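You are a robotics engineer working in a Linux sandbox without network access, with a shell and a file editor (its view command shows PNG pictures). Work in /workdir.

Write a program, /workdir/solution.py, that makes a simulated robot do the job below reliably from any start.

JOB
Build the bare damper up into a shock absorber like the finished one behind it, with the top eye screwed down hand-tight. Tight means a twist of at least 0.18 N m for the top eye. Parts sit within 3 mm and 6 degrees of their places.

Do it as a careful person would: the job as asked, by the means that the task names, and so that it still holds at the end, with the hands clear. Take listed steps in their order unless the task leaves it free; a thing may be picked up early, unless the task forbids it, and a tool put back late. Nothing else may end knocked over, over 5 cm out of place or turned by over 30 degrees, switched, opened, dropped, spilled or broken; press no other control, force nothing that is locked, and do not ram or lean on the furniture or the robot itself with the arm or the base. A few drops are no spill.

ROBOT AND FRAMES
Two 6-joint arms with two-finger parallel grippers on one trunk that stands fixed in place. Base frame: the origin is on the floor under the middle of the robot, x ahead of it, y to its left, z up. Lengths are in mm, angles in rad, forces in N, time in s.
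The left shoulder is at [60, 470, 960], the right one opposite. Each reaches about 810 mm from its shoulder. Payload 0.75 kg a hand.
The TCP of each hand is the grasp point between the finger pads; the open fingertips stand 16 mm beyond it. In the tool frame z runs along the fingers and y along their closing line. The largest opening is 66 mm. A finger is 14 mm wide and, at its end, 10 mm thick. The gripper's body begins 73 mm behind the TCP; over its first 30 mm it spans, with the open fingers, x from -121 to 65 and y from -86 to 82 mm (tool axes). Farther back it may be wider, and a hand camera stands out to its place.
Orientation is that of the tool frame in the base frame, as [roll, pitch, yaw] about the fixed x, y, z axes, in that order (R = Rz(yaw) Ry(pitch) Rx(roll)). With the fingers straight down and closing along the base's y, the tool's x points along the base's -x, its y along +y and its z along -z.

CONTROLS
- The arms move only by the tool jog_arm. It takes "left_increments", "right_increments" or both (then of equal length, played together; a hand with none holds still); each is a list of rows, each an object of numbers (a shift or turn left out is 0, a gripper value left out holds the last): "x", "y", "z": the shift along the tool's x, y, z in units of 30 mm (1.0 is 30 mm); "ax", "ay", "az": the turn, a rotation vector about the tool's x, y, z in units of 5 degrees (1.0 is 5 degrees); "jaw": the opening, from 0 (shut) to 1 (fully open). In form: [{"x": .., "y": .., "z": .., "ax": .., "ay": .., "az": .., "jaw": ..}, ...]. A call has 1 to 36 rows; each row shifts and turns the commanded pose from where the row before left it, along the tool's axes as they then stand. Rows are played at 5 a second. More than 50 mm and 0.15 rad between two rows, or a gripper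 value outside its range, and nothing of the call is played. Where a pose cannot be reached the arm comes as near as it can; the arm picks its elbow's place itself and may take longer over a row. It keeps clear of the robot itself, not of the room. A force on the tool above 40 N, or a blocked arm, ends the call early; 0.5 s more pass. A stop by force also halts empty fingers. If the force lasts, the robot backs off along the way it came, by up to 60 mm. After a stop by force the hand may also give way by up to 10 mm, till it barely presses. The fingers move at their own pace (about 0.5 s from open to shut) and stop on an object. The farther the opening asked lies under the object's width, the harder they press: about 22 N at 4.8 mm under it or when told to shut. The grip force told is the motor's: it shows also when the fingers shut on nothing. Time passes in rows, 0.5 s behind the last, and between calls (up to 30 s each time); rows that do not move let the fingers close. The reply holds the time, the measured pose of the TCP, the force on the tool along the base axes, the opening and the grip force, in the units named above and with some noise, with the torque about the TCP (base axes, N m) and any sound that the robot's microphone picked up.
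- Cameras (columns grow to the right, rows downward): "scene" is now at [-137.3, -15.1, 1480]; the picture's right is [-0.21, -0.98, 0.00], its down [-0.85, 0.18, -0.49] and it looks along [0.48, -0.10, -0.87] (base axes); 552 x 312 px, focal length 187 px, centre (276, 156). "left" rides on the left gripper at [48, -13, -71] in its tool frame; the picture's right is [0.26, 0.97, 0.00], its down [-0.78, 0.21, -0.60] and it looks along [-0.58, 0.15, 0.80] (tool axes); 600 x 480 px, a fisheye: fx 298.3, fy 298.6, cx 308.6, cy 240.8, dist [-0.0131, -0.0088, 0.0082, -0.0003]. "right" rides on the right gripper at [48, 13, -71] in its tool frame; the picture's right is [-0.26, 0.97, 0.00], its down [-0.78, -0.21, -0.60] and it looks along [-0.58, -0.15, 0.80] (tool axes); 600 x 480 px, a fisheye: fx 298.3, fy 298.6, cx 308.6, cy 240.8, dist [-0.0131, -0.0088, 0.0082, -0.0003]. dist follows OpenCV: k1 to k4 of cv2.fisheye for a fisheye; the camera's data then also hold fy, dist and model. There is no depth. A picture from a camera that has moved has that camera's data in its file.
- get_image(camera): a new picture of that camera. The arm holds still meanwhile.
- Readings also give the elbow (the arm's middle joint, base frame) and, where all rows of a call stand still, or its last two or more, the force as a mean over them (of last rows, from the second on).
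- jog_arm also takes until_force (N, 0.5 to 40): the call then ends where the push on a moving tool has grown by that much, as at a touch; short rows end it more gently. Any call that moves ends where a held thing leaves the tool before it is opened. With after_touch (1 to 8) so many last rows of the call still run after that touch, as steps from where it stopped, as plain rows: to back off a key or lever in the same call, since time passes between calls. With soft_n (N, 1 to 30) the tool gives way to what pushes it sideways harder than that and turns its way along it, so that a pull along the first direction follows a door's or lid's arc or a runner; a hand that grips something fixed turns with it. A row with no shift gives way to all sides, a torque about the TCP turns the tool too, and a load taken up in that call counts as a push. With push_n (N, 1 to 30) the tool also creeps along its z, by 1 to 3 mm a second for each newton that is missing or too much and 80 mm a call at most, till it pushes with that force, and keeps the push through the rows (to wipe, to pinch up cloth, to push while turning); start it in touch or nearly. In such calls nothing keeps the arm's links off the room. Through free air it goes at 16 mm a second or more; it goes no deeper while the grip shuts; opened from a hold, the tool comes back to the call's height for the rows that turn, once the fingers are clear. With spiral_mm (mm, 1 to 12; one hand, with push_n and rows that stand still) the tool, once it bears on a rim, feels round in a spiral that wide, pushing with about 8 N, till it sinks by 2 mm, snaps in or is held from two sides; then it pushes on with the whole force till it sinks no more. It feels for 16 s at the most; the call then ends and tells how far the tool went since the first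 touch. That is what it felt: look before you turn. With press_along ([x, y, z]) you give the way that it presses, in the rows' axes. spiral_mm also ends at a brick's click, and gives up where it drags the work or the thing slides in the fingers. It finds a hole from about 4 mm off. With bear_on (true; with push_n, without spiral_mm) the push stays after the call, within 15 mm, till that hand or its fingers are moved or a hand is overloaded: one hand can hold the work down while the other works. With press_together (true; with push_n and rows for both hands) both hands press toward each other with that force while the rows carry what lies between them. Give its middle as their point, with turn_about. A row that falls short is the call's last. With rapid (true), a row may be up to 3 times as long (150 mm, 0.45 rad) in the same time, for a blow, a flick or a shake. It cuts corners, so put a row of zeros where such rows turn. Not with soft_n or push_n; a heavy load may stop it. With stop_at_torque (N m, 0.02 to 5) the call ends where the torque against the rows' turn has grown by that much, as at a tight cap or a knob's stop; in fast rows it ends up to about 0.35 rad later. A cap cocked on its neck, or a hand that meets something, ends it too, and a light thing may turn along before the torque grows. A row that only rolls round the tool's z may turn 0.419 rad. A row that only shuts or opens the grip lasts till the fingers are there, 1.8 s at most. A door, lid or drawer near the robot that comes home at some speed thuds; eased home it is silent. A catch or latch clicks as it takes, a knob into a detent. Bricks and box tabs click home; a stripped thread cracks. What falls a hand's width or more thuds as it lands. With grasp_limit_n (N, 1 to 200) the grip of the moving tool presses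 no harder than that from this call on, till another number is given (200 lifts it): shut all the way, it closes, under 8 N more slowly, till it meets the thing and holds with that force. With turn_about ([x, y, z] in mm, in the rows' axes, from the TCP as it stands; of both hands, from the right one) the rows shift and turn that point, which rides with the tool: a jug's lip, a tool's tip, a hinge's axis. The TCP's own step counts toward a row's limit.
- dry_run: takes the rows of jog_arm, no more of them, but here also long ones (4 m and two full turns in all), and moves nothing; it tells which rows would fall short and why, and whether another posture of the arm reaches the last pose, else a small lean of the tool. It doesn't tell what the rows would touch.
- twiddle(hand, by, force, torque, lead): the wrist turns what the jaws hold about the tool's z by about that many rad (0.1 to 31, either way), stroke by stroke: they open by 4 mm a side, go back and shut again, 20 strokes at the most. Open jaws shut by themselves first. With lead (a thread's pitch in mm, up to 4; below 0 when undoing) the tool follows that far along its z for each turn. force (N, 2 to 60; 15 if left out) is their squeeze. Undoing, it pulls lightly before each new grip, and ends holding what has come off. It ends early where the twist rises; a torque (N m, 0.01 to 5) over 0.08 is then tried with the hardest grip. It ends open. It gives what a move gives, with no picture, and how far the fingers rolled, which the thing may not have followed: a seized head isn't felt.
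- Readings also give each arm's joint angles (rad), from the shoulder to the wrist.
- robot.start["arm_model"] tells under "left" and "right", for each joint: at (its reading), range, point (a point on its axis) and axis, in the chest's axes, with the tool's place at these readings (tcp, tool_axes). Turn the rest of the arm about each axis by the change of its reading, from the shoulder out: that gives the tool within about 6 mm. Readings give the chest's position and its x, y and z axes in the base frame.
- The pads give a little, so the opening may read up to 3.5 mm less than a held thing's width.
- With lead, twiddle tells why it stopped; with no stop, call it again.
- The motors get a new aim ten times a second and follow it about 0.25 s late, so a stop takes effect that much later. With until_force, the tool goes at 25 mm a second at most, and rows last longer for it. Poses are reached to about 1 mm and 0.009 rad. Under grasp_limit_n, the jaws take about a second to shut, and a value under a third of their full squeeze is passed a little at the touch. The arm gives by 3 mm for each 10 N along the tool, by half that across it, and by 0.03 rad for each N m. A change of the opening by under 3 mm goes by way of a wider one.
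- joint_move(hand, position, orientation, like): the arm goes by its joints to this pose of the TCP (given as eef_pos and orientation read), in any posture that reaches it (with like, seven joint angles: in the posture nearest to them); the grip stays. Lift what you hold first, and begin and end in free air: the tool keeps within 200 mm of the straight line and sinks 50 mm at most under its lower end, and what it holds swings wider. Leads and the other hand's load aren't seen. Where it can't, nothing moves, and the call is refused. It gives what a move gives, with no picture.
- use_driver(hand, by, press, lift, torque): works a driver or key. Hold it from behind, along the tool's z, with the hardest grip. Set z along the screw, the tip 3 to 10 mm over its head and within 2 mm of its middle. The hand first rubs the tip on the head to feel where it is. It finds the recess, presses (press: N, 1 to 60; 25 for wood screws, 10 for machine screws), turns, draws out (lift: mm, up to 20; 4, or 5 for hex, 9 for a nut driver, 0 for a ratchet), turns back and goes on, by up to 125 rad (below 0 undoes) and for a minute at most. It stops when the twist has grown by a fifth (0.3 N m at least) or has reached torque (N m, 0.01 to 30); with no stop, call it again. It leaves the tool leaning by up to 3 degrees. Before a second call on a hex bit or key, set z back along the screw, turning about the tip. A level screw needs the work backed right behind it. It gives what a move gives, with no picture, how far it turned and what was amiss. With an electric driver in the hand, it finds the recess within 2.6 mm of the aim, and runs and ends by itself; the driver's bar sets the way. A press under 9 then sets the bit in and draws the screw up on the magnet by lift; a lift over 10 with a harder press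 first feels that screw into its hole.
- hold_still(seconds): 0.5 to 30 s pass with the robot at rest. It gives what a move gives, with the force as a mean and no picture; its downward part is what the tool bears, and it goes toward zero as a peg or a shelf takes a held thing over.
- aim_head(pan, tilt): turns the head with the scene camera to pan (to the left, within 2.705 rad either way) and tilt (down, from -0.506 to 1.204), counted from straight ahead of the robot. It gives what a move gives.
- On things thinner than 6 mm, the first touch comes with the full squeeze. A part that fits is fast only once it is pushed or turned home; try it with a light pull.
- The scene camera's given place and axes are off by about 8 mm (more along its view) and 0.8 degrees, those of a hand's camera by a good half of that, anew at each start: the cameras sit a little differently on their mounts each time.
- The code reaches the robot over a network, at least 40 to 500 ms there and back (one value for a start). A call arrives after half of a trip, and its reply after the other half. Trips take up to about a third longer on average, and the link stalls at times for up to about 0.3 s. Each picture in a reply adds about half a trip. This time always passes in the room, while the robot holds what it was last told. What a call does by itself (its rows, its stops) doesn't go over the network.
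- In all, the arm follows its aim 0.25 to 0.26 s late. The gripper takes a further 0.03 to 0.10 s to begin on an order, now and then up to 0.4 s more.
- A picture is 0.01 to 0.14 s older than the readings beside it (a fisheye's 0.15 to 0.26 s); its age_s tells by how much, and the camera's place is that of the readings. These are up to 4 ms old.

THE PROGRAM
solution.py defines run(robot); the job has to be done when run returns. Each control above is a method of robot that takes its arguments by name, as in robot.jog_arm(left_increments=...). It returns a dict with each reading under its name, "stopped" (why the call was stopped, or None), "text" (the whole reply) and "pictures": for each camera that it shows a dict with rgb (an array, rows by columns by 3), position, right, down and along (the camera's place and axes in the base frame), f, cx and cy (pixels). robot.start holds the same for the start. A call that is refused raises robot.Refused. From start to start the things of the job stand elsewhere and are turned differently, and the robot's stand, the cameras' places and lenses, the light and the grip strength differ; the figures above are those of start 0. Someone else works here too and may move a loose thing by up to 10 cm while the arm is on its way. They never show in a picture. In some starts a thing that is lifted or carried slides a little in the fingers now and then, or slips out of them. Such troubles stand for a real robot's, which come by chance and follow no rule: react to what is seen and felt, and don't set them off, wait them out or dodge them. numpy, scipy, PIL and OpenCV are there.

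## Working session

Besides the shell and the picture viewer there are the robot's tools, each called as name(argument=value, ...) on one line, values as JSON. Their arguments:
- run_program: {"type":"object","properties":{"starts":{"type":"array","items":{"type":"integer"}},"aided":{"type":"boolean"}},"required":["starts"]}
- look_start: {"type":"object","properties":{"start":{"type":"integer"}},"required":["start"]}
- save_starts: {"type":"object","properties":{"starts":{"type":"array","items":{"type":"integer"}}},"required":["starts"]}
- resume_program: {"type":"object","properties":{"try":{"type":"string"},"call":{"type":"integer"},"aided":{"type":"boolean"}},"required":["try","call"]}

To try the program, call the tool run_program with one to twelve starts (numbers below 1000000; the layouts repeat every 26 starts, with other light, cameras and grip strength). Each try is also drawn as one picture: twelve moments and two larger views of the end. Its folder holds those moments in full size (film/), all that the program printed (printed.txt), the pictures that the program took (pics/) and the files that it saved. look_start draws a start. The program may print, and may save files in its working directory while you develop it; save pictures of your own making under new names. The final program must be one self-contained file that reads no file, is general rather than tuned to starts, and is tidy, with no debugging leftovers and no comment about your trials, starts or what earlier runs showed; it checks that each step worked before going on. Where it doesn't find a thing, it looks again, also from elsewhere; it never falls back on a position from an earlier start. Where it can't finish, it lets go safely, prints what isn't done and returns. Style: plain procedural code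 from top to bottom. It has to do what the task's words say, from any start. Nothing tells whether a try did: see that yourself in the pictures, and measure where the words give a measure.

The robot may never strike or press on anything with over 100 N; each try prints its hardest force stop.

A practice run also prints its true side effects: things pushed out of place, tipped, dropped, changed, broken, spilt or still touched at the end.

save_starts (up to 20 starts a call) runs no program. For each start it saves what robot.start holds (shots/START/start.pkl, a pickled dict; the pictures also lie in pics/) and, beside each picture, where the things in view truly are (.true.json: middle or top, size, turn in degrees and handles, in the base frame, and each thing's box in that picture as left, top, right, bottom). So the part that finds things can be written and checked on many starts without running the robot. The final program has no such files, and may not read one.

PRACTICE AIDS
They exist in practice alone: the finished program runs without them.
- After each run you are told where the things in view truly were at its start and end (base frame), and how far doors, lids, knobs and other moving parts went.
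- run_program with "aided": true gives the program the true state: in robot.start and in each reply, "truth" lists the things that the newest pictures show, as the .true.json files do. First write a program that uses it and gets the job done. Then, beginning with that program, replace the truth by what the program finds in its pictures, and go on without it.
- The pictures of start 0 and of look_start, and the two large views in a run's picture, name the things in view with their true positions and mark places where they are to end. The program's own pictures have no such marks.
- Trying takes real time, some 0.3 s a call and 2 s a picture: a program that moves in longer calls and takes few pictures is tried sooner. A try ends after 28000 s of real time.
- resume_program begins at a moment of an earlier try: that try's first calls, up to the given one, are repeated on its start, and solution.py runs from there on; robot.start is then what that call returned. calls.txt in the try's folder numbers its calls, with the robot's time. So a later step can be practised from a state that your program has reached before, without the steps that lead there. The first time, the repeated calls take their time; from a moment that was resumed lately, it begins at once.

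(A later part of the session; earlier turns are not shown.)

```bash
cd /workdir/src && cat a_geom.py b_see.py
```

```text
"""Build the bare damper up into a shock absorber: collar, bump stop, spring, cap and top eye.

Lengths are in mm and angles in rad. Poses are 4 x 4 matrices. The damper is fixed to the table, so it
serves as the landmark against which the joint errors of both arms are measured from their pictures.
"""
from types import SimpleNamespace

import cv2
import numpy as np
from scipy.spatial.transform import Rotation

X, Y, Z = np.eye(3)
TABLE = 730.0
DECK_EDGE, DECK_TOP = 172, 834  # the robot's own deck
SIDE = {"right": 1, "left": -1}

now = SimpleNamespace()  # what the program knows at the moment; run() fills it


class Unfinished(Exception):
    """A step did not work; the text tells what is amiss."""


class Lost(Unfinished):
    """The held part is no longer between the fingers."""

    def __init__(self, name, hand):
        super().__init__(f"the {name} has left the fingers")
        self.hand = hand


# ---------------------------------------------------------------- poses

def turn(vector):
    return cv2.Rodrigues(np.array(vector, float))[0]


def pose(place=(0, 0, 0), axes=np.eye(3)):
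    result = np.eye(4)
    result[:3, :3], result[:3, 3] = axes, place
    return result


def inverse(frame):
    return pose(-frame[:3, :3].T @ frame[:3, 3], frame[:3, :3].T)


def carry(frame, points):
    return points @ frame[:3, :3].T + frame[:3, 3]


def nudge(twist):
    """The pose made of a shift and a rotation vector."""
    return pose(twist[:3], turn(twist[3:]))


def twist_of(frame):
    return np.r_[frame[:3, 3], Rotation.from_matrix(frame[:3, :3]).as_rotvec()]


def raised(frame, height):
    return pose(height * Z) @ frame


def leaning(tilt, heading):
    """Tool axes with the fingers down, their tips swung out by tilt toward heading."""
    return turn(heading * Z) @ turn((np.pi - tilt) * Y)


def bearing(vector):
    return np.arctan2(vector[1], vector[0])


def wrapped(angle):
    return (angle + np.pi) % (2 * np.pi) - np.pi


def unit(vectors):
    return vectors / np.maximum(np.linalg.norm(vectors, axis=-1, keepdims=True), 1e-9)


# ---------------------------------------------------------------- the arms

UPPER_ARM, ELBOW_SET, FOREARM, WRIST_TO_TCP = 300.0, 60.0, 300.0, 200.0
LINKS = np.array([0 * Z, UPPER_ARM * Z + ELBOW_SET * X, FOREARM * Z, 0 * Z, 0 * Z, WRIST_TO_TCP * Z])
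JOINT_AXES = (Z, Y, Y, Z, Y, Z)
JOINT_LOW = np.array([-2.9, -1.7, 0.3, -2.0, 0.25, -3.0])
JOINT_HIGH = np.array([2.9, 1.19, 2.9, 2.0, 2.15, 3.0])
# How far an arm may be off: six joint zeros, the shoulder's shift and lean, the tool's shift and lean.
ARM_DOUBT = np.array([0.05] * 6 + [30, 30, 6, 0.008, 0.008] + [1, 1, 1, 0.005, 0.005])


def shoulder(hand):
    return np.array([60.0, -470.0 * SIDE[hand], 960.0])


def read_joints(hand):
    side = SIDE[hand]
    return np.array(now.reading[hand + "_joint angles"])[[0, 1, 3, 4, 5, 6]] * [side, 1, 1, side, 1, side]


def chain(joints):
    """The poses of all links of a faultless arm, from its shoulder."""
    frames = [np.eye(4)]
    for angle, axis, link in zip(joints, JOINT_AXES, LINKS):
        axes = turn(angle * axis)
        frames.append(frames[-1] @ pose(axes @ link, axes))
    return frames


def arm_ends(hand, errors):
    return (pose(shoulder(hand) + errors[6:9], turn([*errors[9:11], 0])),
            pose(errors[11:14], turn([*errors[14:16], 0])))


def tool_pose(hand, joints=None, errors=None):
    """Where the tool truly is at these joint readings (by default the present ones)."""
    joints = read_joints(hand) if joints is None else joints
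    errors = now.errors[hand] if errors is None else errors
    foot, tip = arm_ends(hand, errors)
    return foot @ chain(joints + errors[:6])[-1] @ tip


def joints_for(hand, tool):
    """The joint readings that truly bring the tool to this pose, or as near as the stretched arm comes."""
    foot, tip = arm_ends(hand, now.errors[hand])
    flange = inverse(foot) @ tool @ inverse(tip)
    wrist = flange[:3, 3] - WRIST_TO_TCP * flange[:3, 2]
    upper, crook = np.hypot(UPPER_ARM, ELBOW_SET), np.arctan2(ELBOW_SET, UPPER_ARM)
    bend = np.arccos(np.clip((wrist @ wrist - upper ** 2 - FOREARM ** 2) / (2 * upper * FOREARM), -1, 1))
    slope = np.arctan2(np.hypot(*wrist[:2]), wrist[2])
    slope -= np.arctan2(FOREARM * np.sin(bend), upper + FOREARM * np.cos(bend))
    rest = (turn(bearing(wrist) * Z) @ turn((slope + bend) * Y)).T @ flange[:3, :3]
    joints = [bearing(wrist), slope - crook, bend + crook, bearing(rest[:, 2]),
              np.arccos(np.clip(rest[2, 2], -1, 1)), np.arctan2(rest[2, 1], -rest[2, 0])]
    return wrapped(joints - now.errors[hand][:6])


def slack(hand, tool):
    """By how much (rad) the joint nearest to its limit stays inside it at this pose."""
    joints = joints_for(hand, tool)
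    bend = joints[2] + now.errors[hand][2] - JOINT_LOW[2]
    return min(bend, (joints - JOINT_LOW).min(), (JOINT_HIGH - joints).min())


# ---------------------------------------------------------------- shapes
# A shape is a list of (kind, pose, data): solids that hide things, and edges that show in a picture.

def curve(points, kind="edge"):
    return [(kind, np.eye(4), (points, unit(np.gradient(points, axis=0))))]


def line(start, end):
    count = max(3, int(np.linalg.norm(np.subtract(end, start)) / 2.5))
    return curve(np.linspace(start, end, 2 * count + 1)[1::2])


def ring(radius, height):
    angles = np.linspace(0, 2 * np.pi, int(2.5 * radius) + 4, endpoint=False)
    return np.column_stack([radius * np.cos(angles), radius * np.sin(angles), height + 0 * angles])


def rim(radius, height):
    return curve(ring(radius, height))


def post(radius, bottom, top, kind="post"):
    return [(kind, pose((bottom + top) / 2 * Z), (radius, (top - bottom) / 2))]


def disc(radius, bottom, top):
    return post(radius, bottom, top) + rim(radius, bottom) + rim(radius, top)


def block(half_x, half_y, bottom, top):
    return [("block", pose((bottom + top) / 2 * Z), np.array([half_x, half_y, (top - bottom) / 2]))]


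def polygon(corners, height):
    return [edge for k in range(len(corners)) for edge in line([*corners[k - 1], height], [*corners[k], height])]


def placed(frame, shape):
    return [(kind, frame @ own, data) for kind, own, data in shape]


def coil():
    turns = np.linspace(0, COIL_TURNS[-1], 260)
    angles = 2 * np.pi * turns
    heights = np.interp(turns, COIL_TURNS, COIL_HEIGHTS)
    return curve(np.column_stack([COIL_RADIUS * np.cos(angles), COIL_RADIUS * np.sin(angles), heights]), "wire")


COIL_RADIUS, WIRE_RADIUS = 21.4, 2.8
COIL_TURNS, COIL_HEIGHTS = (0, 0.8, 6.7, 7.5), (3, 7.9, 108.3, 113.2)
ROD_TIP = 192.0
PLATE = [(-35, -42), (35, -42), (35, 42), (-35, 42)]
DAMPER = (block(35, 42, 0, 6.5) + polygon(PLATE, 0) + polygon(PLATE, 6.5) + block(16, 12, 7, 33)
          + [edge for x in (-23, 23) for y in (-30, 30) for edge in placed(pose((x, y, 0)), rim(7, 9))]
          + disc(22, 41, 44) + disc(15, 44, 113) + post(12, 113, 116, "core") + disc(5, 116, ROD_TIP))
EYE_RING = pose(32.5 * Z, turn(np.pi / 2 * X))
NUT = [(10.4 * np.cos(k * np.pi / 3), 10.4 * np.sin(k * np.pi / 3)) for k in range(6)]
SHAPES = {
    "collar": disc(25.4, 0, 7.5) + disc(18.2, 7.5, 18) + rim(15.5, 18) + rim(15.5, 0),
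    "bump stop": disc(13, 0, 21.3) + rim(5.1, 21.3),
    "spring": coil(),
    "cap": disc(25.5, 6.4, 18) + rim(5.3, 18),
    "top eye": (placed(EYE_RING, disc(15.2, -10, 10) + rim(11.6, -10.7) + rim(11.6, 10.7)) + post(9, 0, 16, "core")
                + polygon(NUT, 0) + [edge for corner in NUT for edge in line([*corner, 0], [*corner, 15.5])]),
}
# Colour probes: (cue, weight, radius, height) of rings about a thing's upright axis.
PROBES = {
    "damper": [("red", 1, 30, 8), ("red", -1, 66, 0), ("wood", 0.4, 66, 0), ("dark", 0.35, 8, 60),
               ("dark", 0.35, 8, 100), ("red", -0.5, 8, 100), ("red", -0.5, 18, 140)],
    "finished": [("red", 0.6, 36, 8), ("red", 0.5, 18, 80), ("red", 0.5, 18, 140), ("dark", 0.6, 14, 175),
                 ("red", -0.6, 66, 0), ("dark", -0.4, 40, 175)],
    "collar": [("grey", 0.5, 21, 8), ("wood", -0.5, 21, 8), ("wood", 0.7, 35, 8), ("dark", -0.5, 21, 8),
               ("grey", -0.3, 35, 8), ("red", -1, 21, 8)],
    "bump stop": [("yellow", 0.5, 9, 8), ("yellow", 0.5, 9, 18), ("yellow", -0.7, 24, 8)],
    "spring": [("red", 0.5, 18, 18), ("red", 0.5, 18, 60), ("red", 0.5, 18, 100), ("red", -0.5, 42, 60),
               ("dark", -0.5, 8, 60)],
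    "cap": [("grey", 0.5, 11, 18), ("grey", 0.5, 21, 18), ("dark", 0.2, 16, 18), ("grey", -0.5, 35, 18),
            ("wood", 0.3, 37, 18), ("red", -1, 35, 18)],
    "top eye": [("wood", -0.3, 5, 18), ("wood", -0.4, 8, 36), ("grey", 0.4, 8, 36), ("wood", 0.7, 27, 36),
                ("yellow", -1, 5, 18), ("red", -1, 5, 18)],
}
LYING_PROBES = {
    "bump stop": PROBES["bump stop"],
    "spring": [("red", 0.9, 12, 25), ("red", 0.6, 30, 25), ("red", 1.5, 52, 25), ("red", -1.5, 70, 25)],
    "top eye": [("dark", 0.3, 8, 21), ("grey", 0.4, 13, 21), ("wood", 0.5, 29, 21), ("yellow", -1, 8, 21),
                ("red", -1, 8, 21)],
}


def hidden(shape, points, eye):
    """Which points lie behind one of the shape's solids, seen from eye."""
    result = np.zeros(len(points), bool)
    for kind, frame, data in shape:
        if kind in ("edge", "wire"):
            continue
        start = (points - frame[:3, 3]) @ frame[:3, :3]
        way = (eye - points) @ frame[:3, :3] + 1e-9
        half = (data if kind == "block" else np.array([1e6, 1e6, data[1]])) - 0.15
        low, high = (-half - start) / way, (half - start) / way
        enter, leave = np.minimum(low, high).max(1), np.maximum(low, high).min(1)
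        if kind != "block":
            square = (way[:, :2] ** 2).sum(1)
            middle = -(start[:, :2] * way[:, :2]).sum(1) / square
            depth = middle ** 2 - ((start[:, :2] ** 2).sum(1) - (data[0] - 0.15) ** 2) / square
            chord = np.sqrt(np.maximum(depth, 0))
            enter, leave = np.maximum(enter, middle - chord), np.minimum(leave, middle + chord)
        result |= np.maximum(enter, 0) < np.minimum(leave, 1)
    return result


def outline(shape, eye):
    """Points on the shape's edges and silhouettes seen from eye, their directions, and which are on red wire."""
    edges = []
    for kind, frame, data in shape:
        local = carry(inverse(frame), eye)
        if kind == "edge":
            edges.append((frame, *data, False))
        elif kind == "wire":
            for along in (data[1], -data[1]):
                across = WIRE_RADIUS * unit(np.cross(along, local - data[0]))
                cosines = unit(data[0] + 1.6 * across - local) @ unit(data[0] - local).T
                bare = ((1 - cosines ** 2) * ((data[0] - local) ** 2).sum(1)).min(1) > WIRE_RADIUS ** 2
                edges.append((frame, (data[0] + across)[bare], along[bare], True))
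        elif kind == "post" and np.hypot(*local[:2]) > 1.05 * data[0]:
            for side in (-1, 1):
                foot = turn((bearing(local) + side * np.arccos(data[0] / np.hypot(*local[:2]))) * Z) @ X * data[0]
                edges.append((frame, *line(foot - data[1] * Z, foot + data[1] * Z)[0][2], False))
    return (np.vstack([carry(frame, points) for frame, points, _, _ in edges]),
            np.vstack([along @ frame[:3, :3].T for frame, _, along, _ in edges]),
            np.concatenate([np.full(len(points), red) for _, points, _, red in edges]))


# ---------------------------------------------------------------- pictures

def project(view, points):
    """The pixels of points given in the camera's axes."""
    across = np.hypot(points[..., 0], points[..., 1]) + 1e-9
    if "dist" in view:
        angle = np.arctan2(across, points[..., 2])
        scale = angle * np.polyval([*view["dist"][::-1], 1], np.minimum(angle, 1.4) ** 2) / across
    else:
        scale = 1 / np.maximum(points[..., 2], 1e-3)
    focal = [view["f"], view.get("fy", view["f"])]
    return points[..., :2] * scale[..., None] * focal + [view["cx"], view["cy"]]


def sample(image, pixels):
    flat = np.clip(pixels, -9, 9999).astype(np.float32).reshape(len(pixels), -1, 2)
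    values = cv2.remap(image, flat[..., 0], flat[..., 1], cv2.INTER_LINEAR)
    return values.reshape(pixels.shape[:-1] + image.shape[2:])


def ramp(values, low, high):
    return np.clip((values - low) / (high - low), 0, 1)


def cues(view):
    """Maps of how red, yellow, dark, grey or wooden each pixel is, judged against the table around it."""
    if "cues" not in view:
        logs = np.log(cv2.GaussianBlur(view["rgb"].astype(np.float32), (0, 0), 0.6) + 10)
        tones = np.dstack([logs[..., 0] - logs[..., 1], logs[..., 1] - logs[..., 2], logs.mean(2)])
        warm, green, light = tones.transpose(2, 0, 1)
        table = (view["free"] > 0) & (warm + green > 0.3) & (np.abs(warm - green + 0.1) < 0.17) & (light > 4.2)
        tones -= np.median(tones[table if table.sum() > 500 else view["free"] > 0], axis=0)
        table = view["free"] * (np.abs(tones) < [0.1, 0.12, 0.7]).all(2)
        sums = cv2.GaussianBlur((np.dstack([tones, np.ones_like(table)]) * table[..., None])[::4, ::4], (0, 0), 6)
        sums = cv2.resize(sums, table.shape[::-1])
        warm, green, light = (tones - sums[..., :3] / (sums[..., 3:] + 0.02)).transpose(2, 0, 1)
        maps = {"red": ramp(warm - green, 0.15, 0.4) * ramp(warm, -0.02, 0.1),
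                "yellow": ramp(green - warm, 0.2, 0.45) * ramp(light, -0.9, -0.6),
                "dark": ramp(-light, 0.35, 0.8) * ramp(warm, 0.35, 0.1),
                "grey": ramp(-warm - green, 0.12, 0.32),
                "wood": ramp(np.hypot(warm, green), 0.2, 0.07) * ramp(np.abs(light), 0.5, 0.2)}
        view["cues"] = {name: (values * view["free"]).astype(np.float32) for name, values in maps.items()}
    return view["cues"]


def search(views, probes, centre, span, count):
    """The places on the table within span of centre where the probes fit best, as (pose, score)."""
    step, border = 3, 24
    ticks = step * np.arange(-span // step - border, span // step + border + 1)
    grid = np.stack(np.meshgrid(centre[0] + ticks, centre[1] + ticks, [TABLE], indexing="ij"), -1)[:, :, 0]
    pixels = {height: [project(view, carry(inverse(view["pose"]), grid + height * Z)) for view in views]
              for height in {probe[3] for probe in probes}}
    offsets = step * np.hypot(*np.mgrid[-border:border + 1, -border:border + 1])
    scores = 0
    for cue, weight, radius, height in probes:
        band = ramp(np.abs(offsets - radius), step, 0)
        hits = sum(sample(cues(view)[cue], at) for view, at in zip(views, pixels[height]))
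        seen = sum(sample(view["free"], at) for view, at in zip(views, pixels[height]))
        hits, seen = (cv2.filter2D(layer, -1, band / band.sum()) for layer in (hits, seen))
        scores = scores + weight * hits / np.maximum(seen, 0.6)
    scores[(np.linalg.norm(grid[..., :2] - centre[:2], axis=2) > span) | (grid[..., 0] < DECK_EDGE + 15)] = -9
    found = []
    while len(found) < count and scores.max() > -9:
        best = grid[np.unravel_index(scores.argmax(), scores.shape)]
        found.append((pose(best), scores.max()))
        scores[np.linalg.norm(grid - best, axis=2) < 30] = -9
    return found


def edges_across(view, pixels, normals, red, reach):
    """Where along each normal the picture has edges, and how clear they are. On red wire only red ones count."""
    steps = np.arange(-reach - 1.5, reach + 1.51, 0.5)
    spots = pixels[:, None] + steps[:, None] * normals[:, None]
    along = (normals[:, ::-1] * [1, -1])[:, None]
    colours = sum(sample(view["soft"], spots + side * along) for side in (-1, 0, 1)) / 3
    changes = colours[:, 2:] - colours[:, :-2]
    slopes = np.where(red[:, None], np.maximum(changes @ [-0.7, 0.7, 0], 0), np.linalg.norm(changes, axis=2))
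    before, here, after = slopes[:, :-2], slopes[:, 1:-1], slopes[:, 2:]
    peak = (here >= before) & (here > after)
    offsets = steps[2:-2] + 0.25 * (before - after) / np.minimum(before - 2 * here + after, -1e-6)
    return np.where(peak, offsets, 0), np.where(peak, here ** 2 / (here ** 2 + 64), 0) ** 2


def edge_terms(view, shape, frame, spread, width):
    """For the visible edge points of a shape: their pixel shift per unknown, and the edges near them."""
    to_camera = inverse(view["pose"]) @ frame
    eye = inverse(to_camera)[:3, 3]
    points, along, red = outline(shape, eye)
    pixels = project(view, carry(to_camera, points))
    along = project(view, carry(to_camera, points + 0.1 * along)) - pixels
    length = np.linalg.norm(along, axis=1)
    keep = (length > 0.3 * np.median(length)) & (sample(view["free"], pixels) > 0.98)
    keep &= ~hidden(shape, points, eye) & ~hidden(view["screens"], carry(frame, points), view["pose"][:3, 3])
    if keep.sum() < 12:
        return None
    points, pixels, normals = points[keep], pixels[keep], unit(along[keep, ::-1] * [-1, 1])
    shifts = [((project(view, carry(to_camera @ nudge(1e-3 * twist), points)) - pixels) * normals).sum(1)
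              for twist in spread.T]
    return (1e3 * np.array(shifts).T, *edges_across(view, pixels, normals, red[keep], np.ceil(2.5 * width)))


def fit(views, shape, frame, spread, widths=(6, 4, 2.5, 1.5, 1, 0.8)):
    """Move a shape from frame till its edges lie on those in the views.

    The columns of spread are the twists by which it may be off. Gives its pose, the share of its edge
    points that found an edge, and the information that the edges hold on the columns.
    """
    unknowns = np.zeros(spread.shape[1])
    for width in widths:
        terms = [edge_terms(view, shape, frame @ nudge(spread @ unknowns), spread, width) for view in views]
        if not any(terms):
            return frame, 0.0, None
        shifts, offsets, clarity = (np.vstack(column) for column in zip(*filter(None, terms)))
        change = np.zeros_like(unknowns)
        for _ in range(6):
            pull = clarity * np.exp(-0.5 * ((offsets - (shifts @ change)[:, None]) / width) ** 2)
            matched = pull.sum(1) / (pull.sum(1) + 0.15)
            weighted = shifts.T * matched / max(width, 1.5) ** 2
            wanted = (pull * offsets).sum(1) / (pull.sum(1) + 1e-9)
            change = np.linalg.solve(weighted @ shifts + np.eye(len(change)), weighted @ wanted - unknowns)
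        unknowns = unknowns + change
    return frame @ nudge(spread @ unknowns), matched.sum() / max(len(matched), 40), weighted @ shifts


def best_fit(views, shape, frames, spread, widths=(6, 4, 2.5, 1.5, 1, 0.8)):
    """Fit from several first guesses and finish the most promising ones."""
    rough = sorted((fit(views, shape, frame, spread, widths[:-2]) for frame in frames), key=lambda found: -found[1])
    return max((fit(views, shape, found[0], spread, widths[-3:]) for found in rough[:3]), key=lambda found: found[1])


# ---------------------------------------------------------------- the hand cameras

# Corners of a finger in the tool frame, y counted outward from its inner face.
FINGER_CORNERS = np.array([[8.3, 0.39, 15.53], [-1.45, -0.03, 14.15], [-25.25, 6.64, -51.25], [17.9, 24.51, -35.48]])
FINGER_HULLS = (np.vstack([FINGER_CORNERS, [[-25, 24, -51], [21, 5, -40]]]),
                np.array([[22, 3, -38], [28, 3, -48], [28, 26, -48], [21, 26, -36], [-26, 5, -55], [-26, 26, -55],
                          [26, 3, -68], [26, 28, -68], [-23, 5, -74], [-23, 28, -74]]))


def drawn_mount(hand):
    """The camera's pose on the tool as the robot tells it."""
    along = unit(np.array([-0.5768, -0.1528 * SIDE[hand], 0.8025]))
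    right = unit(np.cross(Z, along)) * -1
    return pose((48, 13 * SIDE[hand], -71), np.column_stack([right, np.cross(along, right), along]))


def on_fingers(points, opening):
    return [(points + opening / 2 * Y) * [1, side, 1] for side in (-1, 1)]


def clear_of_fingers(view, mount, opening):
    """1 where the picture shows the room, 0 on the fingers and outside the lens."""
    free = np.zeros(view["rgb"].shape[:2], np.uint8)
    cv2.circle(free, (int(view["cx"]), int(view["cy"])), 305, 1, -1)
    for hull in FINGER_HULLS:
        for corners in on_fingers(hull, opening):
            points = np.linspace(corners[:, None], corners[None], 7).reshape(-1, 3)
            pixels = project(view, carry(inverse(mount), points))
            cv2.fillConvexPoly(free, cv2.convexHull(pixels.astype(np.int32)), 0)
    return cv2.erode(free, np.ones((7, 7)), borderValue=0).astype(np.float32)


def take_picture(camera):
    view = dict(now.robot.get_image(camera=camera)["pictures"][camera], screens=[])
    view["soft"] = cv2.GaussianBlur(16 * np.sqrt(view["rgb"].astype(np.float32) + 8), (0, 0), 0.6)
    view["free"] = np.ones(view["rgb"].shape[:2], np.float32)
    view["pose"] = pose(view["position"], np.column_stack([view["right"], view["down"], view["along"]]))
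    return view


def measure_mount(hand, view):
    """Find from the edges of the open fingers how the camera sits on the tool."""
    edges = []
    for tip, heel, back, knuckle in on_fingers(FINGER_CORNERS, 66):
        for start, end, first, last in ((tip, heel, .15, .85), (heel, back, .03, .9), (tip, knuckle, .05, .75)):
            edges += line(start + first * (end - start), start + last * (end - start))
    view = dict(view, pose=drawn_mount(hand))
    guesses = [pose(shift) for shift in ((0, 0, 0), (4, 0, -4), (-4, 0, 4), (0, 5, 0), (0, -5, 0), (4, 0, 4), (-4, 0, -4))]
    about_camera = pose(view["pose"][:3, 3])
    found, score, _ = best_fit([view], placed(inverse(about_camera), edges), [about_camera @ g for g in guesses],
                               np.diag([4, 4, 4, 0.004, 0.004, 0.004]), (10, 6, 4, 2.5, 1.5, 1, 0.8))
    note("mount", hand, score, (about_camera @ inverse(found) @ view["pose"])[:3, 3])  # DBG
    if score > now.mount_score[hand]:
        now.mount[hand], now.mount_score[hand] = about_camera @ inverse(found) @ view["pose"], score


def look(hand):
    """A picture from the hand's camera, with the camera's true pose as far as it is known."""
    view = take_picture(hand)
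    if now.mount_score[hand] < 0.8 and opening(hand) > 64:
        measure_mount(hand, view)
    view.update(hand=hand, joints=read_joints(hand), free=clear_of_fingers(view, now.mount[hand], opening(hand)))
    view["pose"] = tool_pose(hand) @ now.mount[hand]
    keep_view(view)  # DBG
    return view


# ---------------------------------------------------------------- measuring the arms against the damper

def misfit(hand, sighting, errors):
    """The twist between the damper and where a sighting puts it, if the arm has these errors."""
    seen = tool_pose(hand, sighting["joints"], errors) @ sighting["damper"]
    return twist_of(inverse(now.damper) @ seen)


def misfit_slopes(hand, sighting):
    errors = now.errors[hand]
    here = misfit(hand, sighting, errors)
    return np.array([misfit(hand, sighting, errors + 1e-4 * step) - here for step in np.diag(ARM_DOUBT)]).T / 1e-4


def play_in(slopes):
    """The covariance that play and reading steps of the joints add to a single sighting."""
    joints = slopes[:, :6] * 0.0012 / ARM_DOUBT[:6]
    return joints @ joints.T + np.diag([0.3, 0.3, 0.3, 0.0015, 0.0015, 0.0015]) ** 2


def calibrate(hand):
    """Solve for the arm's errors from all its sightings; the newest counts most."""
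    for _ in range(3):
        information, pull = np.eye(len(ARM_DOUBT)), -now.errors[hand] / ARM_DOUBT
        for sighting in now.sightings[hand]:
            slopes = misfit_slopes(hand, sighting)
            age = 1 if sighting is now.sightings[hand][-1] else 3
            weighted = slopes.T @ np.linalg.inv(sighting["doubt"] + age * play_in(slopes))
            information += weighted @ slopes
            pull -= weighted @ misfit(hand, sighting, now.errors[hand])
        now.errors[hand] = now.errors[hand] + ARM_DOUBT * np.linalg.solve(information, pull)
    now.doubt[hand] = np.linalg.inv(information)


def first_guesses(view, headings):
    """Poses of the damper to start from while the arm may be degrees off."""
    eye = view["pose"][:3, 3]
    spot = search([view], PROBES["damper"], now.damper[:3, 3], 120, 1)[0][0][:3, 3]
    swing = turn(np.cross(unit(now.damper[:3, 3] - eye), unit(spot - eye)))
    middle = pose(eye + unit(spot - eye) * np.linalg.norm(now.damper[:3, 3] - eye), swing @ now.damper[:3, :3])
    return [middle @ pose(axes=turn(heading * Z)) for heading in headings]


def sight_damper(view):
    """Fit the damper in a hand's picture and let that improve the arm's calibration. True if it was seen."""
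    hand = view["hand"]
    sighting = {"joints": view["joints"], "damper": inverse(tool_pose(hand, view["joints"])) @ now.damper}
    slopes = misfit_slopes(hand, sighting)
    spread = np.linalg.cholesky(slopes @ now.doubt[hand] @ slopes.T + 9 * play_in(slopes))
    shape = DAMPER + [piece for name, frame in now.fitted.items() for piece in placed(frame, SHAPES[name])]
    first_of_all = not any(now.sightings.values())
    if now.sightings[hand]:
        guesses = [now.damper]
    else:
        guesses = first_guesses(view, np.arange(-1.4, 1.6, 0.26) if first_of_all else (-0.12, 0, 0.12))
    if len(now.sightings[hand]) < 3:
        found, score, information = best_fit([view], shape, guesses, spread, (10, 8, 6, 4, 3, 2, 1.5, 1, 0.8))
    else:
        found, score, information = fit([view], shape, now.damper, spread, (4, 2.5, 1.5, 1, 0.8))
    note("damper", hand, score, twist_of(inverse(now.damper) @ found) * DEG)  # DBG
    overlay(view, shape, found)  # DBG
    if score < (0.55 if len(now.sightings[hand]) < 3 else 0.4):
        return False
    if first_of_all:
        now.damper = pose(now.damper[:3, 3], turn(bearing(found[:, 0]) * Z))
    sighting["damper"] = now.mount[hand] @ inverse(view["pose"]) @ found
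    sighting["doubt"] = spread @ np.linalg.inv(information + 0.05 * np.eye(6)) @ spread.T
    now.sightings[hand].append(sighting)
    calibrate(hand)
    view["pose"] = now.damper @ inverse(found) @ view["pose"]
    return True
```

```bash
cd /workdir/src && cat c_find.py d_move.py e_start.py
```

```text
# ---------------------------------------------------------------- the parts and where they are

FINGER_END = (3, 0, 9)  # the middle of the pads' ends, in the tool frame
# For each part in the order of fitting: its radius and height; the height of its foot over the table once it is
# fitted (seat) and where it meets a narrow fit on its way down (gate); and for its grip the height of the
# fingertips over its foot, the point of the tool that lies on its axis, and the widths that may then be read.
PARTS = {
    "collar": SimpleNamespace(radius=25.5, height=18, seat=44, gate=116, tips=-1, pad=FINGER_END, widths=(31, 53)),
    "bump stop": SimpleNamespace(radius=13, height=22, seat=116, gate=192, tips=5, pad=FINGER_END, widths=(20, 28)),
    "spring": SimpleNamespace(radius=24.5, height=115, seat=52, gate=137, tips=80, pad=FINGER_END, widths=(42, 51)),
    "cap": SimpleNamespace(radius=25.5, height=18, seat=161, gate=192, tips=5, pad=FINGER_END, widths=(46, 53)),
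    "top eye": SimpleNamespace(radius=18, height=48, seat=185, gate=193, tips=18, pad=(0, 0, 3), widths=(16, 33)),
}
HEADINGS = {"spring": np.arange(8) * np.pi / 4, "top eye": np.arange(6) * np.pi / 6}
ON_TABLE = np.diag([3, 3, 1, 0.004, 0.004, 0.25])
# Parts that can fall over: how high the axis then lies, how far from the foot they are gripped, and the headings
# and rolls in which they look different.
FALLEN = {"bump stop": (13, 11, np.arange(-3, 3) * np.pi / 6, (0,)),
          "spring": (24.5, 58, np.arange(-6, 6) * np.pi / 12, np.arange(4) * np.pi / 2),
          "top eye": (11, 32.5, np.arange(12) * np.pi / 6, (0,))}
# A loose part's pose is now.loose[name] @ now.rest[name]: an upright pose, and how it stands or lies on that.
STANDING = np.eye(4)


def lying(name, roll):
    """The rest of a part that lies with its foot toward x."""
    flank, waist = FALLEN[name][:2]
    return pose(flank * Z, np.column_stack([-Y, Z, -X])) @ pose(-waist * Z, turn(roll * Z))


def lies(rest):
    return rest[2, 2] < 0.5


def pillars(without=None):
    """Everything on the table as upright cylinders: rows of x, y, radius and the height of the top."""
    things = [(now.damper, *size) for size in ((50, 10), (22, 44), (15, 116), (5, ROD_TIP))]
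    things += [(now.damper, PARTS[name].radius, PARTS[name].seat + PARTS[name].height) for name in now.fitted]
    for name, frame in now.loose.items():
        radius, height = PARTS[name].radius, PARTS[name].height
        if name != without:
            things.append((frame, height / 2 + 10, 2 * radius) if lies(now.rest[name]) else (frame, radius, height))
    for frame in now.finished:
        things += [(frame, 30, 235), (frame, 55, 10)] + [(frame @ pose((-58, y, 0)), 16, 32) for y in range(-40, 41, 20)]
    return np.array([(*frame[:2, 3], radius, frame[2, 3] + top) for frame, radius, top in things])


def room_at(place, without=None):
    """How far the nearest thing's side is from this place on the table."""
    things = pillars(without)
    return (np.linalg.norm(things[:, :2] - place[:2], axis=1) - things[:, 2]).min()


def screens(without=None):
    """The solids that may hide a part from a camera."""
    return [solid for x, y, radius, top in pillars(without) if top > TABLE + 40
            for solid in placed(pose((x, y, 0)), post(radius, TABLE, top, "core"))]


def ends(name):
    """Points round the foot and the top of a part."""
    return np.vstack([ring(PARTS[name].radius, height) for height in (0, PARTS[name].height)])


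def in_sight(view, frame, name):
    """The share of the part's outline that the view would show if it were at frame."""
    points = carry(frame, ends(name))
    free = sample(view["free"], project(view, carry(inverse(view["pose"]), points)))
    return (free * ~hidden(screens(name), points, view["pose"][:3, 3])).mean()


def fit_part(name, views, frame, rest, headings=(0,)):
    """Fit a part near frame in the views that show it best. Gives the corrected frame and how well it fits."""
    def merit(view):
        return in_sight(view, frame @ rest, name) / np.linalg.norm(view["pose"][:3, 3] - frame[:3, 3])

    views = [dict(view, screens=screens(name)) for view in sorted(views, key=merit)[-2:]]
    distance = np.linalg.norm(views[-1]["pose"][:3, 3] - frame[:3, 3])
    widths = (8, 5, 3, 2, 1.5, 1, 0.8) if distance < 220 else (3, 2, 1.5, 1, 0.8)
    guesses = [frame @ pose(axes=turn(heading * Z)) for heading in headings]
    found, score, _ = best_fit(views, placed(rest, SHAPES[name]), guesses, ON_TABLE, widths)
    overlay(views[-1], SHAPES[name], found @ rest)  # DBG
    return pose(found[:3, 3], turn(bearing(found[:, 0]) * Z)), score - 0.04 * max(abs(found[2, 3] - TABLE) - 2.5, 0)


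def candidates(name, views, centre, span, may_lie):
    """Where the part's colours show: (frame, how well they fit, its rest there, the headings to try)."""
    found = [(*hit, STANDING, HEADINGS.get(name, (0,))) for hit in search(views, PROBES[name], centre, span, 6)]
    if may_lie and name in FALLEN:
        headings, rolls = FALLEN[name][2:]
        found += [(*hit, lying(name, roll), headings)
                  for hit in search(views, LYING_PROBES[name], centre, span, 2) for roll in rolls]
    return sorted(found, key=lambda candidate: -candidate[1])


def best_match(name, views, centre, span, may_lie=True, least=0.9):
    """The likeliest find of a part within span of centre, or None: (frame, rest, the parts it was mistaken for)."""
    best = None
    for frame, colour, rest, headings in candidates(name, views, centre, span, may_lie):
        rivals = [other for other, at in now.loose.items()
                  if other != name and np.linalg.norm(at[:2, 3] - frame[:2, 3]) < 25]
        if colour > 0.3 and colour / 2 + 0.85 > least and (rivals or room_at(frame[:3, 3], name) > 0):
            found, score = fit_part(name, views, frame, rest, headings)
            note("  candidate", name, lies(rest), found[:3, 3], np.degrees(bearing(found[:, 0])), colour, score)  # DBG
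            if score > 0.45 and colour / 2 + score > least:
                if all(score > fit_part(other, views, now.loose[other], now.rest[other])[1] for other in rivals):
                    best, least = (pose([*found[:2, 3], TABLE], found[:3, :3]), rest, rivals), colour / 2 + score
    return best


def forget(name):
    now.last_seen[name] = now.loose.pop(name)[:3, 3]


def locate(name, views, centre, span, **options):
    """Find a part within span of centre and note its pose. True if the views show it."""
    match = best_match(name, views, centre, span, **options)
    if match:
        now.loose[name], now.rest[name], mistaken = match
        for other in mistaken:
            forget(other)
    return bool(match)


# ---------------------------------------------------------------- keeping the hand clear

def box_points(xs, ys, zs):
    ticks = [np.linspace(low, high, int(abs(high - low) / 13) + 2) for low, high in (xs, ys, zs)]
    return np.stack(np.meshgrid(*ticks), -1).reshape(-1, 3)


FINGER_BULK = np.vstack([box_points((-4, 10), (0, 9), (3, 16)), box_points((-10, 17), (0, 18), (-20, -10)),
                         box_points((-22, 30), (3, 27), (-71, -35))])
HAND_BULK = np.vstack([box_points((-14, 22), (-77, 77), (-84, -71)), box_points((-28, 28), (-77, 77), (-96, -85)),
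                       box_points((-37, -24), (-15, 15), (-90, -82)), box_points((-106, -24), (-24, 24), (-135, -91)),
                       box_points((-117, -107), (-24, 24), (-120, -104)), box_points((-37, 22), (-37, 37), (-220, -103))])
CAMERA_BULK = np.vstack([box_points((28, 45), (6, 20), (-88, -78)), box_points((46, 66), (0, 25), (-90, -66))])


def bulk(hand, gap):
    return np.vstack([*on_fingers(FINGER_BULK, gap), HAND_BULK, CAMERA_BULK * [1, SIDE[hand], 1]])


def clearance(points, things):
    """The least distance of these points from the cylinders and from the robot's deck."""
    aside = np.linalg.norm(points[:, None, :2] - things[:, :2], axis=2) - things[:, 2]
    above = points[:, 2:] - things[:, 3]
    return min(np.maximum(aside, above).min(), np.maximum(points[:, 0] - DECK_EDGE, points[:, 2] - DECK_TOP).min())


def within_reach(hand, tool):
    """The pose, drawn in toward the shoulder as far as the arm needs."""
    inward = unit((shoulder(hand) - tool[:3, 3]) * [1, 1, 0])
    for distance in range(0, 400, 5):
        joints = joints_for(hand, pose(distance * inward) @ tool)
        if joints[1] < JOINT_HIGH[1] and min(joints[2], joints[2] + now.errors[hand][2]) > JOINT_LOW[2]:
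            break
    return pose(distance * inward) @ tool


def leaned(hand, tool, pivot):
    """The pose, leaned outward about pivot by up to 4 degrees where the arm would be all but straight."""
    axis = np.cross(unit((pivot - shoulder(hand)) * [1, 1, 0]), Z)
    for lean in np.linspace(0, 0.07, 15):
        result = pose(pivot, turn(lean * axis)) @ pose(-pivot) @ tool
        if joints_for(hand, result)[2] + min(now.errors[hand][2], 0) > 0.45:
            break
    return result


# ---------------------------------------------------------------- moving

# How far the command must be ahead of each joint to turn it backward or forward, against friction and weight.
LEADS = np.array([[-0.0055, -0.036, -0.016, -0.003, -0.003, -0.005], [0.0055, -0.01, -0.001, 0.003, 0.003, 0.005]])
SAG = LEADS.mean(0)


def opening(hand):
    return now.reading[hand + "_gripper_width"]


def holds(hand, name):
    low, high = PARTS[name].widths
    return low < opening(hand) < high


def held_frame(hand):
    return tool_pose(hand) @ now.held.pose


def row(twist=np.zeros(6)):
    values = np.r_[twist[:3] / 30, np.degrees(twist[3:]) / 5]
    return dict(zip(("x", "y", "z", "ax", "ay", "az"), map(float, values)))


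def jog(hand, rows, **options):
    """Play rows. True if they all ran; if not, the robot's command starts anew from where the arm is."""
    for first in range(0, len(rows), 36):
        now.reading = now.robot.jog_arm(**{hand + "_increments": rows[first:first + 36]}, **options)
        ran = not now.reading["stopped"] and not any("out of reach" in key for key in now.reading)
        if not ran:
            now.command[hand], now.adrift[hand] = read_joints(hand), True
            note("  jog", hand, options, now.reading["stopped"], extras(now.reading))  # DBG
        if now.held and not holds(hand, now.held.name):
            name, now.last_seen[now.held.name], now.held = now.held.name, held_frame(hand)[:3, 3], None
            raise Lost(name, hand)
        if not ran:
            return False
    return True


def anchor(hand):
    """Rows only shift the robot's command, so after a stop or a push it is set outright, in free air."""
    tool = pose(shoulder(hand)) @ chain(now.command[hand])[-1]
    try:
        now.reading = now.robot.joint_move(hand=hand, position=tool[:3, 3].tolist(),
                                           orientation=Rotation.from_matrix(tool[:3, :3]).as_euler("xyz").tolist(),
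                                           like=list(now.reading[hand + "_joint angles"]))
        now.adrift[hand] = False
    except now.robot.Refused as refusal:
        print("The command is left as it stands:", refusal)


def follow(hand, postures, pace, gap=None, **options):
    """Command the arm through these joint postures, by at most pace mm a row; near the end set the fingers to gap."""
    frames = [chain(now.command[hand])[-1]]
    for start, end in zip([now.command[hand], *postures], postures):
        length = np.linalg.norm(chain(end)[-1][:3, 3] - chain(start)[-1][:3, 3])
        swing = np.abs(end - start)[:5].sum() + abs(end[5] - start[5])
        count = int(max(length / pace, swing / 0.14)) + 1
        frames += [chain(joints)[-1] for joints in np.linspace(start, end, count + 1)[1:]]
    rows = [row(twist_of(inverse(start) @ end)) for start, end in zip(frames, frames[1:])] + [row()]
    if gap is not None:
        rows[-4:][0]["jaw"] = min(gap / 66, 1.0)
    now.command[hand] = postures[-1]
    return jog(hand, rows, **options)


def straight(hand, start, end):
    """Joint postures along the straight way between two poses."""
    swing = twist_of(inverse(start) @ end)[3:]
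    count = int(np.linalg.norm(end[:3, 3] - start[:3, 3]) / 20) + 1
    return [joints_for(hand, within_reach(hand, pose(start[:3, 3] + share * (end[:3, 3] - start[:3, 3]),
                                                     start[:3, :3] @ turn(share * swing))))
            for share in np.linspace(0, 1, count + 1)[1:]]


def glide(hand, target, pace=5, free=True, **options):
    """Go straight to a pose nearby.

    The joints stick, so each is commanded ahead by the lead that it needed when it last turned that way freely.
    """
    leads, start = now.leads[hand], read_joints(hand)
    lead, stuck_at, way, postures = now.command[hand] - start, start, np.zeros(6, int), []
    for joints in straight(hand, tool_pose(hand), target):
        moving = np.abs(joints - stuck_at) > 0.0025
        way = np.where(moving, joints > stuck_at, way)
        lead, last_lead = np.where(moving, leads[way, range(6)], lead), lead
        postures += [stuck_at + lead] * bool(np.abs(lead - last_lead).max() > 0.005) + [joints + lead]
        stuck_at = np.where(moving, joints, stuck_at)
    at_rest = np.r_[joints[0] + leads[:, 0].mean(), postures[-1][1:]]
    ran = follow(hand, postures + [at_rest], pace, **options)
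    if ran and free and not now.adrift[hand]:
        usual, telling = LEADS[way, range(6)], (joints - start) * (2 * way - 1) > [0.004] + [0.012] * 5
        needed = np.clip(postures[-1] - read_joints(hand), usual - 0.012, usual + 0.012)
        leads[way, range(6)] += telling * 0.5 * (needed - leads[way, range(6)])
    if VERBOSE: note("  glide", hand, np.r_[tool_pose(hand)[:3, 3] - target[:3, 3], twist_of(tool_pose(hand) @ inverse(target))[3:]] * DEG, now.reading[hand + "_contact_force"], ((joints - start) * 1000).round().astype(int), ((read_joints(hand) - joints) * 1000).round().astype(int))  # DBG
    return ran


def route(hand, goal):
    """Joint postures that lead up, across over everything, and down to goal."""
    start, things, points = tool_pose(hand), pillars(), bulk(hand, 66)[::2]
    if now.held:
        points = np.vstack([points, carry(now.held.pose, ends(now.held.name))])
    best = (-np.inf, None)
    for level in range(int(TABLE) + 145, 1150, 25):
        rise = straight(hand, start, raised(start, max(level - start[2, 3], 0)))
        summit = raised(goal, max(level - goal[2, 3], 20))
        fall = straight(hand, summit, summit) + straight(hand, summit, goal)
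        room = min(clearance(carry(tool_pose(hand, joints), points), things)
                   for joints in np.linspace(rise[-1], fall[0], 16))
        if room > best[0]:
            best = (room, rise + fall)
        if room > 30:
            break
    note("  route", hand, level, best[0])  # DBG
    return [joints + SAG for joints in best[1]]


def travel(hand, goal, gap=None):
    """Bring the hand to goal from above, with the other hand parked."""
    for other in SIDE:
        if other != hand:
            park(other)
    now.parked[hand] = False
    if not any(follow(hand, route(hand, goal), 25 if now.held else 35, gap) for _ in range(3)):
        raise Unfinished(f"the {hand} arm is blocked on its way")
    if now.adrift[hand]:
        anchor(hand)


def rest_pose(hand):
    """High up in front of the hand's own shoulder."""
    return pose(shoulder(hand) + [270, 40 * SIDE[hand], 140], leaning(0, 0))


def park(hand):
    if not now.parked[hand]:
        now.parked[hand] = any(follow(hand, route(hand, rest_pose(hand)), 40, 66) for _ in range(3))


def set_fingers(hand, gap):
    jog(hand, [dict(row(), jaw=min(gap / 66, 1.0)), row()])


def viewpoint(hand, target, slant, distance, swing=0.0):
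    """A free pose from which the hand's camera sees target, looking down at slant from the vertical."""
    heading = bearing(target - shoulder(hand))
    options = []
    for extra in (0, 0.4, -0.4, 0.8, -0.8, 1.3, -1.3):
        for lift in (0, 40, 80, 140):
            for tilt in (slant - 0.3, slant - 0.5, 0):
                eye = target - distance * leaning(slant, heading + swing + extra)[:, 2] + lift * Z
                axes = leaning(tilt, heading + swing + extra)
                tool = within_reach(hand, pose(eye - axes @ now.mount[hand][:3, 3], axes))
                room = clearance(carry(tool, bulk(hand, 66)), pillars())
                blind = hidden(screens(), target[None] + [[0, 0, 0]], eye).any() and room_at(target) > 0
                trouble = 20 * max(0.05 - slack(hand, tool), 0) + max(35 - room, 0) / 5 + blind
                options.append((trouble + abs(extra) / 2 + lift / 150 + abs(slant - 0.3 - tilt), tool))
                if options[-1][0] < 0.01:
                    return tool
    return min(options, key=lambda option: option[0])[1]


# ---------------------------------------------------------------- choosing a grip

TILTS = np.radians([0, 12, 22, 32, 40])
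ALL_ROUND = np.radians(np.arange(0, 360, 12))
WORK_AREA = 320  # farther from the damper other things may stand, so the hand rather stays high there


def holding_pose(name, place, tilt, heading):
    """The tool pose that holds a part which stands at place."""
    axes = leaning(tilt, heading)
    pad, lowest = axes @ PARTS[name].pad, axes @ [8, 0, 15.7]
    return pose(place - [pad[0], pad[1], lowest[2]] + PARTS[name].tips * Z, axes)


def grip_gap(name):
    """How wide the fingers open around a part."""
    return min(PARTS[name].widths[1] + 20, 66)


def awkwardness(hand, tool, rise, gap, things):
    """How bad a pose is that the hand comes down to from rise above it; infinite where it cannot."""
    leeway = min(slack(hand, tool), slack(hand, raised(tool, rise)))
    if leeway < 0:
        return np.inf
    points = carry(tool, bulk(hand, gap))
    room = min(clearance(points, things), carry(tool, np.vstack([HAND_BULK, CAMERA_BULK]))[:, 2].min() - TABLE)
    if room < 3:
        return np.inf
    strayed = (np.linalg.norm(points[:, :2] - now.damper[:2, 3], axis=1) * (points[:, 2] < TABLE + 105)).max()
    joints = joints_for(hand, tool)
    stretch = max(0.95 - joints_for(hand, raised(tool, rise))[2], 0)
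    return ((max(22 - room, 0) / 7) ** 2 + 6 * max(0.25 - leeway, 0) + 4 * stretch
            + max(strayed - WORK_AREA, 0) / 20 + 0.5 * abs(joints[3]) + 0.15 * abs(joints[5]))


def least_awkward(hand, tools, rise, gap, things):
    return min(((awkwardness(hand, tool, rise, gap, things), tool) for tool in tools), key=lambda pair: pair[0])


def pick_pose(hand, name, frame, tilt):
    """The best way for this hand to take a part at frame with this tilt, as (awkwardness, tool pose)."""
    def best_of(headings):
        tools = [holding_pose(name, frame[:3, 3], tilt, bearing(frame[:, 0]) + heading) for heading in headings]
        return least_awkward(hand, tools, 45, grip_gap(name), pillars(name))

    if name != "top eye":
        return best_of(ALL_ROUND)
    on_flats, on_rounds = best_of((0, np.pi)), best_of((np.pi / 2, -np.pi / 2))
    return on_flats if on_flats[0] < on_rounds[0] + 0.7 else (on_rounds[0] + 0.7, on_rounds[1])


def hover_pose(hand, name, tilt):
    """The best way for this hand to hold a part over the rod with this tilt, as (awkwardness, tool pose)."""
    place = now.damper[:3, 3] + (ROD_TIP + 20) * Z
    outward = bearing(place - shoulder(hand))
    tools = [holding_pose(name, place, tilt, outward + swing) for swing in (0, 0.4, -0.4, 0.8, -0.8, 1.3, -1.3)]
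    drop = ROD_TIP + 20 - max(PARTS[name].seat, ROD_TIP - 90 - PARTS[name].tips)
    cost, tool = least_awkward(hand, [raised(tool, -drop) for tool in tools], drop, grip_gap(name),
                               pillars(name)[4 + len(now.fitted):])
    return cost, raised(tool, drop)


def setting_pose(hand, name, grip, rest, frames):
    """The best way to leave a part, held at grip, with this rest in one of these frames: (awkwardness, tool pose)."""
    things = pillars(name)
    free = [frame for frame in frames if clearance(carry(frame @ rest, ends(name)), things) > 8]
    return least_awkward(hand, [frame @ rest @ inverse(grip) for frame in free or frames], 45, grip_gap(name), things)


def cheapest(plans):
    return min(plans, key=lambda plan: plan.cost)


def fitting_plan(name):
    """The best hand, tilt and tool pose for taking a standing part and putting it on with the same grip."""
    plans = []
    for hand in SIDE:
        for tilt in TILTS:
            taking, tool = pick_pose(hand, name, now.loose[name], tilt)
            cost = taking + hover_pose(hand, name, tilt)[0] + 2 * tilt + 0.3 * now.parked[hand]
            plans.append(SimpleNamespace(cost=cost, hand=hand, tilt=tilt, tool=tool))
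    return cheapest(plans)


def lying_grips(name, leans, skews=(0,)):
    """Tool poses across a lying part, counted from its frame; the tips lean toward its foot, either way round."""
    ways = [leaning(side * lean, skew + (side < 0) * np.pi) for lean in leans for skew in skews for side in (1, -1)]
    return [pose(FALLEN[name][0] * Z - axes @ FINGER_END, axes) for axes in ways]


def moving_plans(name, starts, grips, rest, frames):
    """For a part lying at each of starts, the best hand and grip for leaving it with this rest in one of frames."""
    things = pillars(name)
    ways = [(hand, grip, setting_pose(hand, name, inverse(grip) @ now.rest[name], rest, frames)[0])
            for hand in SIDE for grip in grips]
    return [cheapest(SimpleNamespace(cost=awkwardness(hand, start @ grip, 45, grip_gap(name), things) + leaving,
                                     hand=hand, tool=start @ grip) for hand, grip, leaving in ways)
            for start in starts]


# ---------------------------------------------------------------- looking over the table

def begin(robot):
    now.robot, now.reading = robot, robot.start
    now.robot = Counted(robot)  # DBG
    now.command = {hand: read_joints(hand) + SAG for hand in SIDE}
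    now.adrift = {hand: True for hand in SIDE}
    now.leads = {hand: LEADS.copy() for hand in SIDE}
    now.parked = {hand: False for hand in SIDE}
    now.errors = {hand: np.zeros(len(ARM_DOUBT)) for hand in SIDE}
    now.doubt = {hand: np.eye(len(ARM_DOUBT)) for hand in SIDE}
    now.mount = {hand: drawn_mount(hand) for hand in SIDE}
    now.mount_score = {hand: 0.0 for hand in SIDE}
    now.sightings = {hand: [] for hand in SIDE}
    now.damper, now.held, now.finished = None, None, []
    now.loose, now.rest, now.fitted, now.last_seen, now.stood = {}, {}, {}, {}, {}


def find_damper():
    """Find the damper and the finished shock roughly, with the head camera."""
    for hand in SIDE:
        now.parked[hand] = follow(hand, straight(hand, tool_pose(hand), rest_pose(hand)), 40, 66)
        anchor(hand)
    for pan, tilt in ((0, 0.9), (0.3, 1.0), (-0.3, 0.8)):
        now.reading = now.robot.aim_head(pan=pan, tilt=tilt)
        view = take_picture("scene")
        keep_view(view)  # DBG
        damper, score = search([view], PROBES["damper"], np.array([420, 0]), 330, 1)[0]
        note("scene damper", damper[:3, 3], score)  # DBG
        if score > 1.2:
            now.damper = damper
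            now.finished = [search([view], PROBES["finished"], damper[:3, 3], 420, 1)[0][0]]
            return
    raise Unfinished("the damper is not to be seen")


def find_finished(views):
    for frame, score in search(views, PROBES["finished"], now.damper[:3, 3], 420, 4):
        note("finished", frame[:3, 3], score)  # DBG
        if score > 0.9 and np.linalg.norm(frame[:3, 3] - now.damper[:3, 3]) > 100:
            shape = DAMPER + [piece for name in ("collar", "cap")
                              for piece in placed(pose(PARTS[name].seat * Z), SHAPES[name])]
            guesses = [frame @ pose((x, y, 0), now.damper[:3, :3]) for x in (-10, 10) for y in (-10, 10)]
            found, score, _ = best_fit(views, shape + post(24, 52, 167, "core"), guesses, 2 * ON_TABLE,
                                       (5, 3, 2, 1.5, 1, 0.8))
            note("finished", twist_of(inverse(now.damper) @ found) * DEG, score)  # DBG
            now.finished = [pose(found[:3, 3], now.damper[:3, :3])]
            return


def measure_arm(hand):
    """Look at the damper from several sides, which calibrates the arm. Gives the views."""
    views = []
    for slant, distance, swing in ((0.4, 410, 0), (0.66, 340, 0.7), (0.66, 340, -0.7), (0.7, 270, 0),
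                                   (0.3, 440, 0.3), (0.55, 330, -0.3), (0.5, 300, 0.4)):
        travel(hand, viewpoint(hand, now.damper[:3, 3] + 60 * Z, slant, distance, swing), 66)
        view = look(hand)
        if sight_damper(view):
            views.append(view)
        if len(views) == 4:
            return views
    raise Unfinished(f"the {hand} camera does not find the damper")


def survey():
    """Calibrate both arms and find the parts in the same pictures."""
    find_damper()
    views = measure_arm("left") + measure_arm("right")
    find_finished(views)
    for name in ("spring", "bump stop", "cap", "collar", "top eye"):
        locate(name, views, now.damper[:3, 3], 340, may_lie=False)
```

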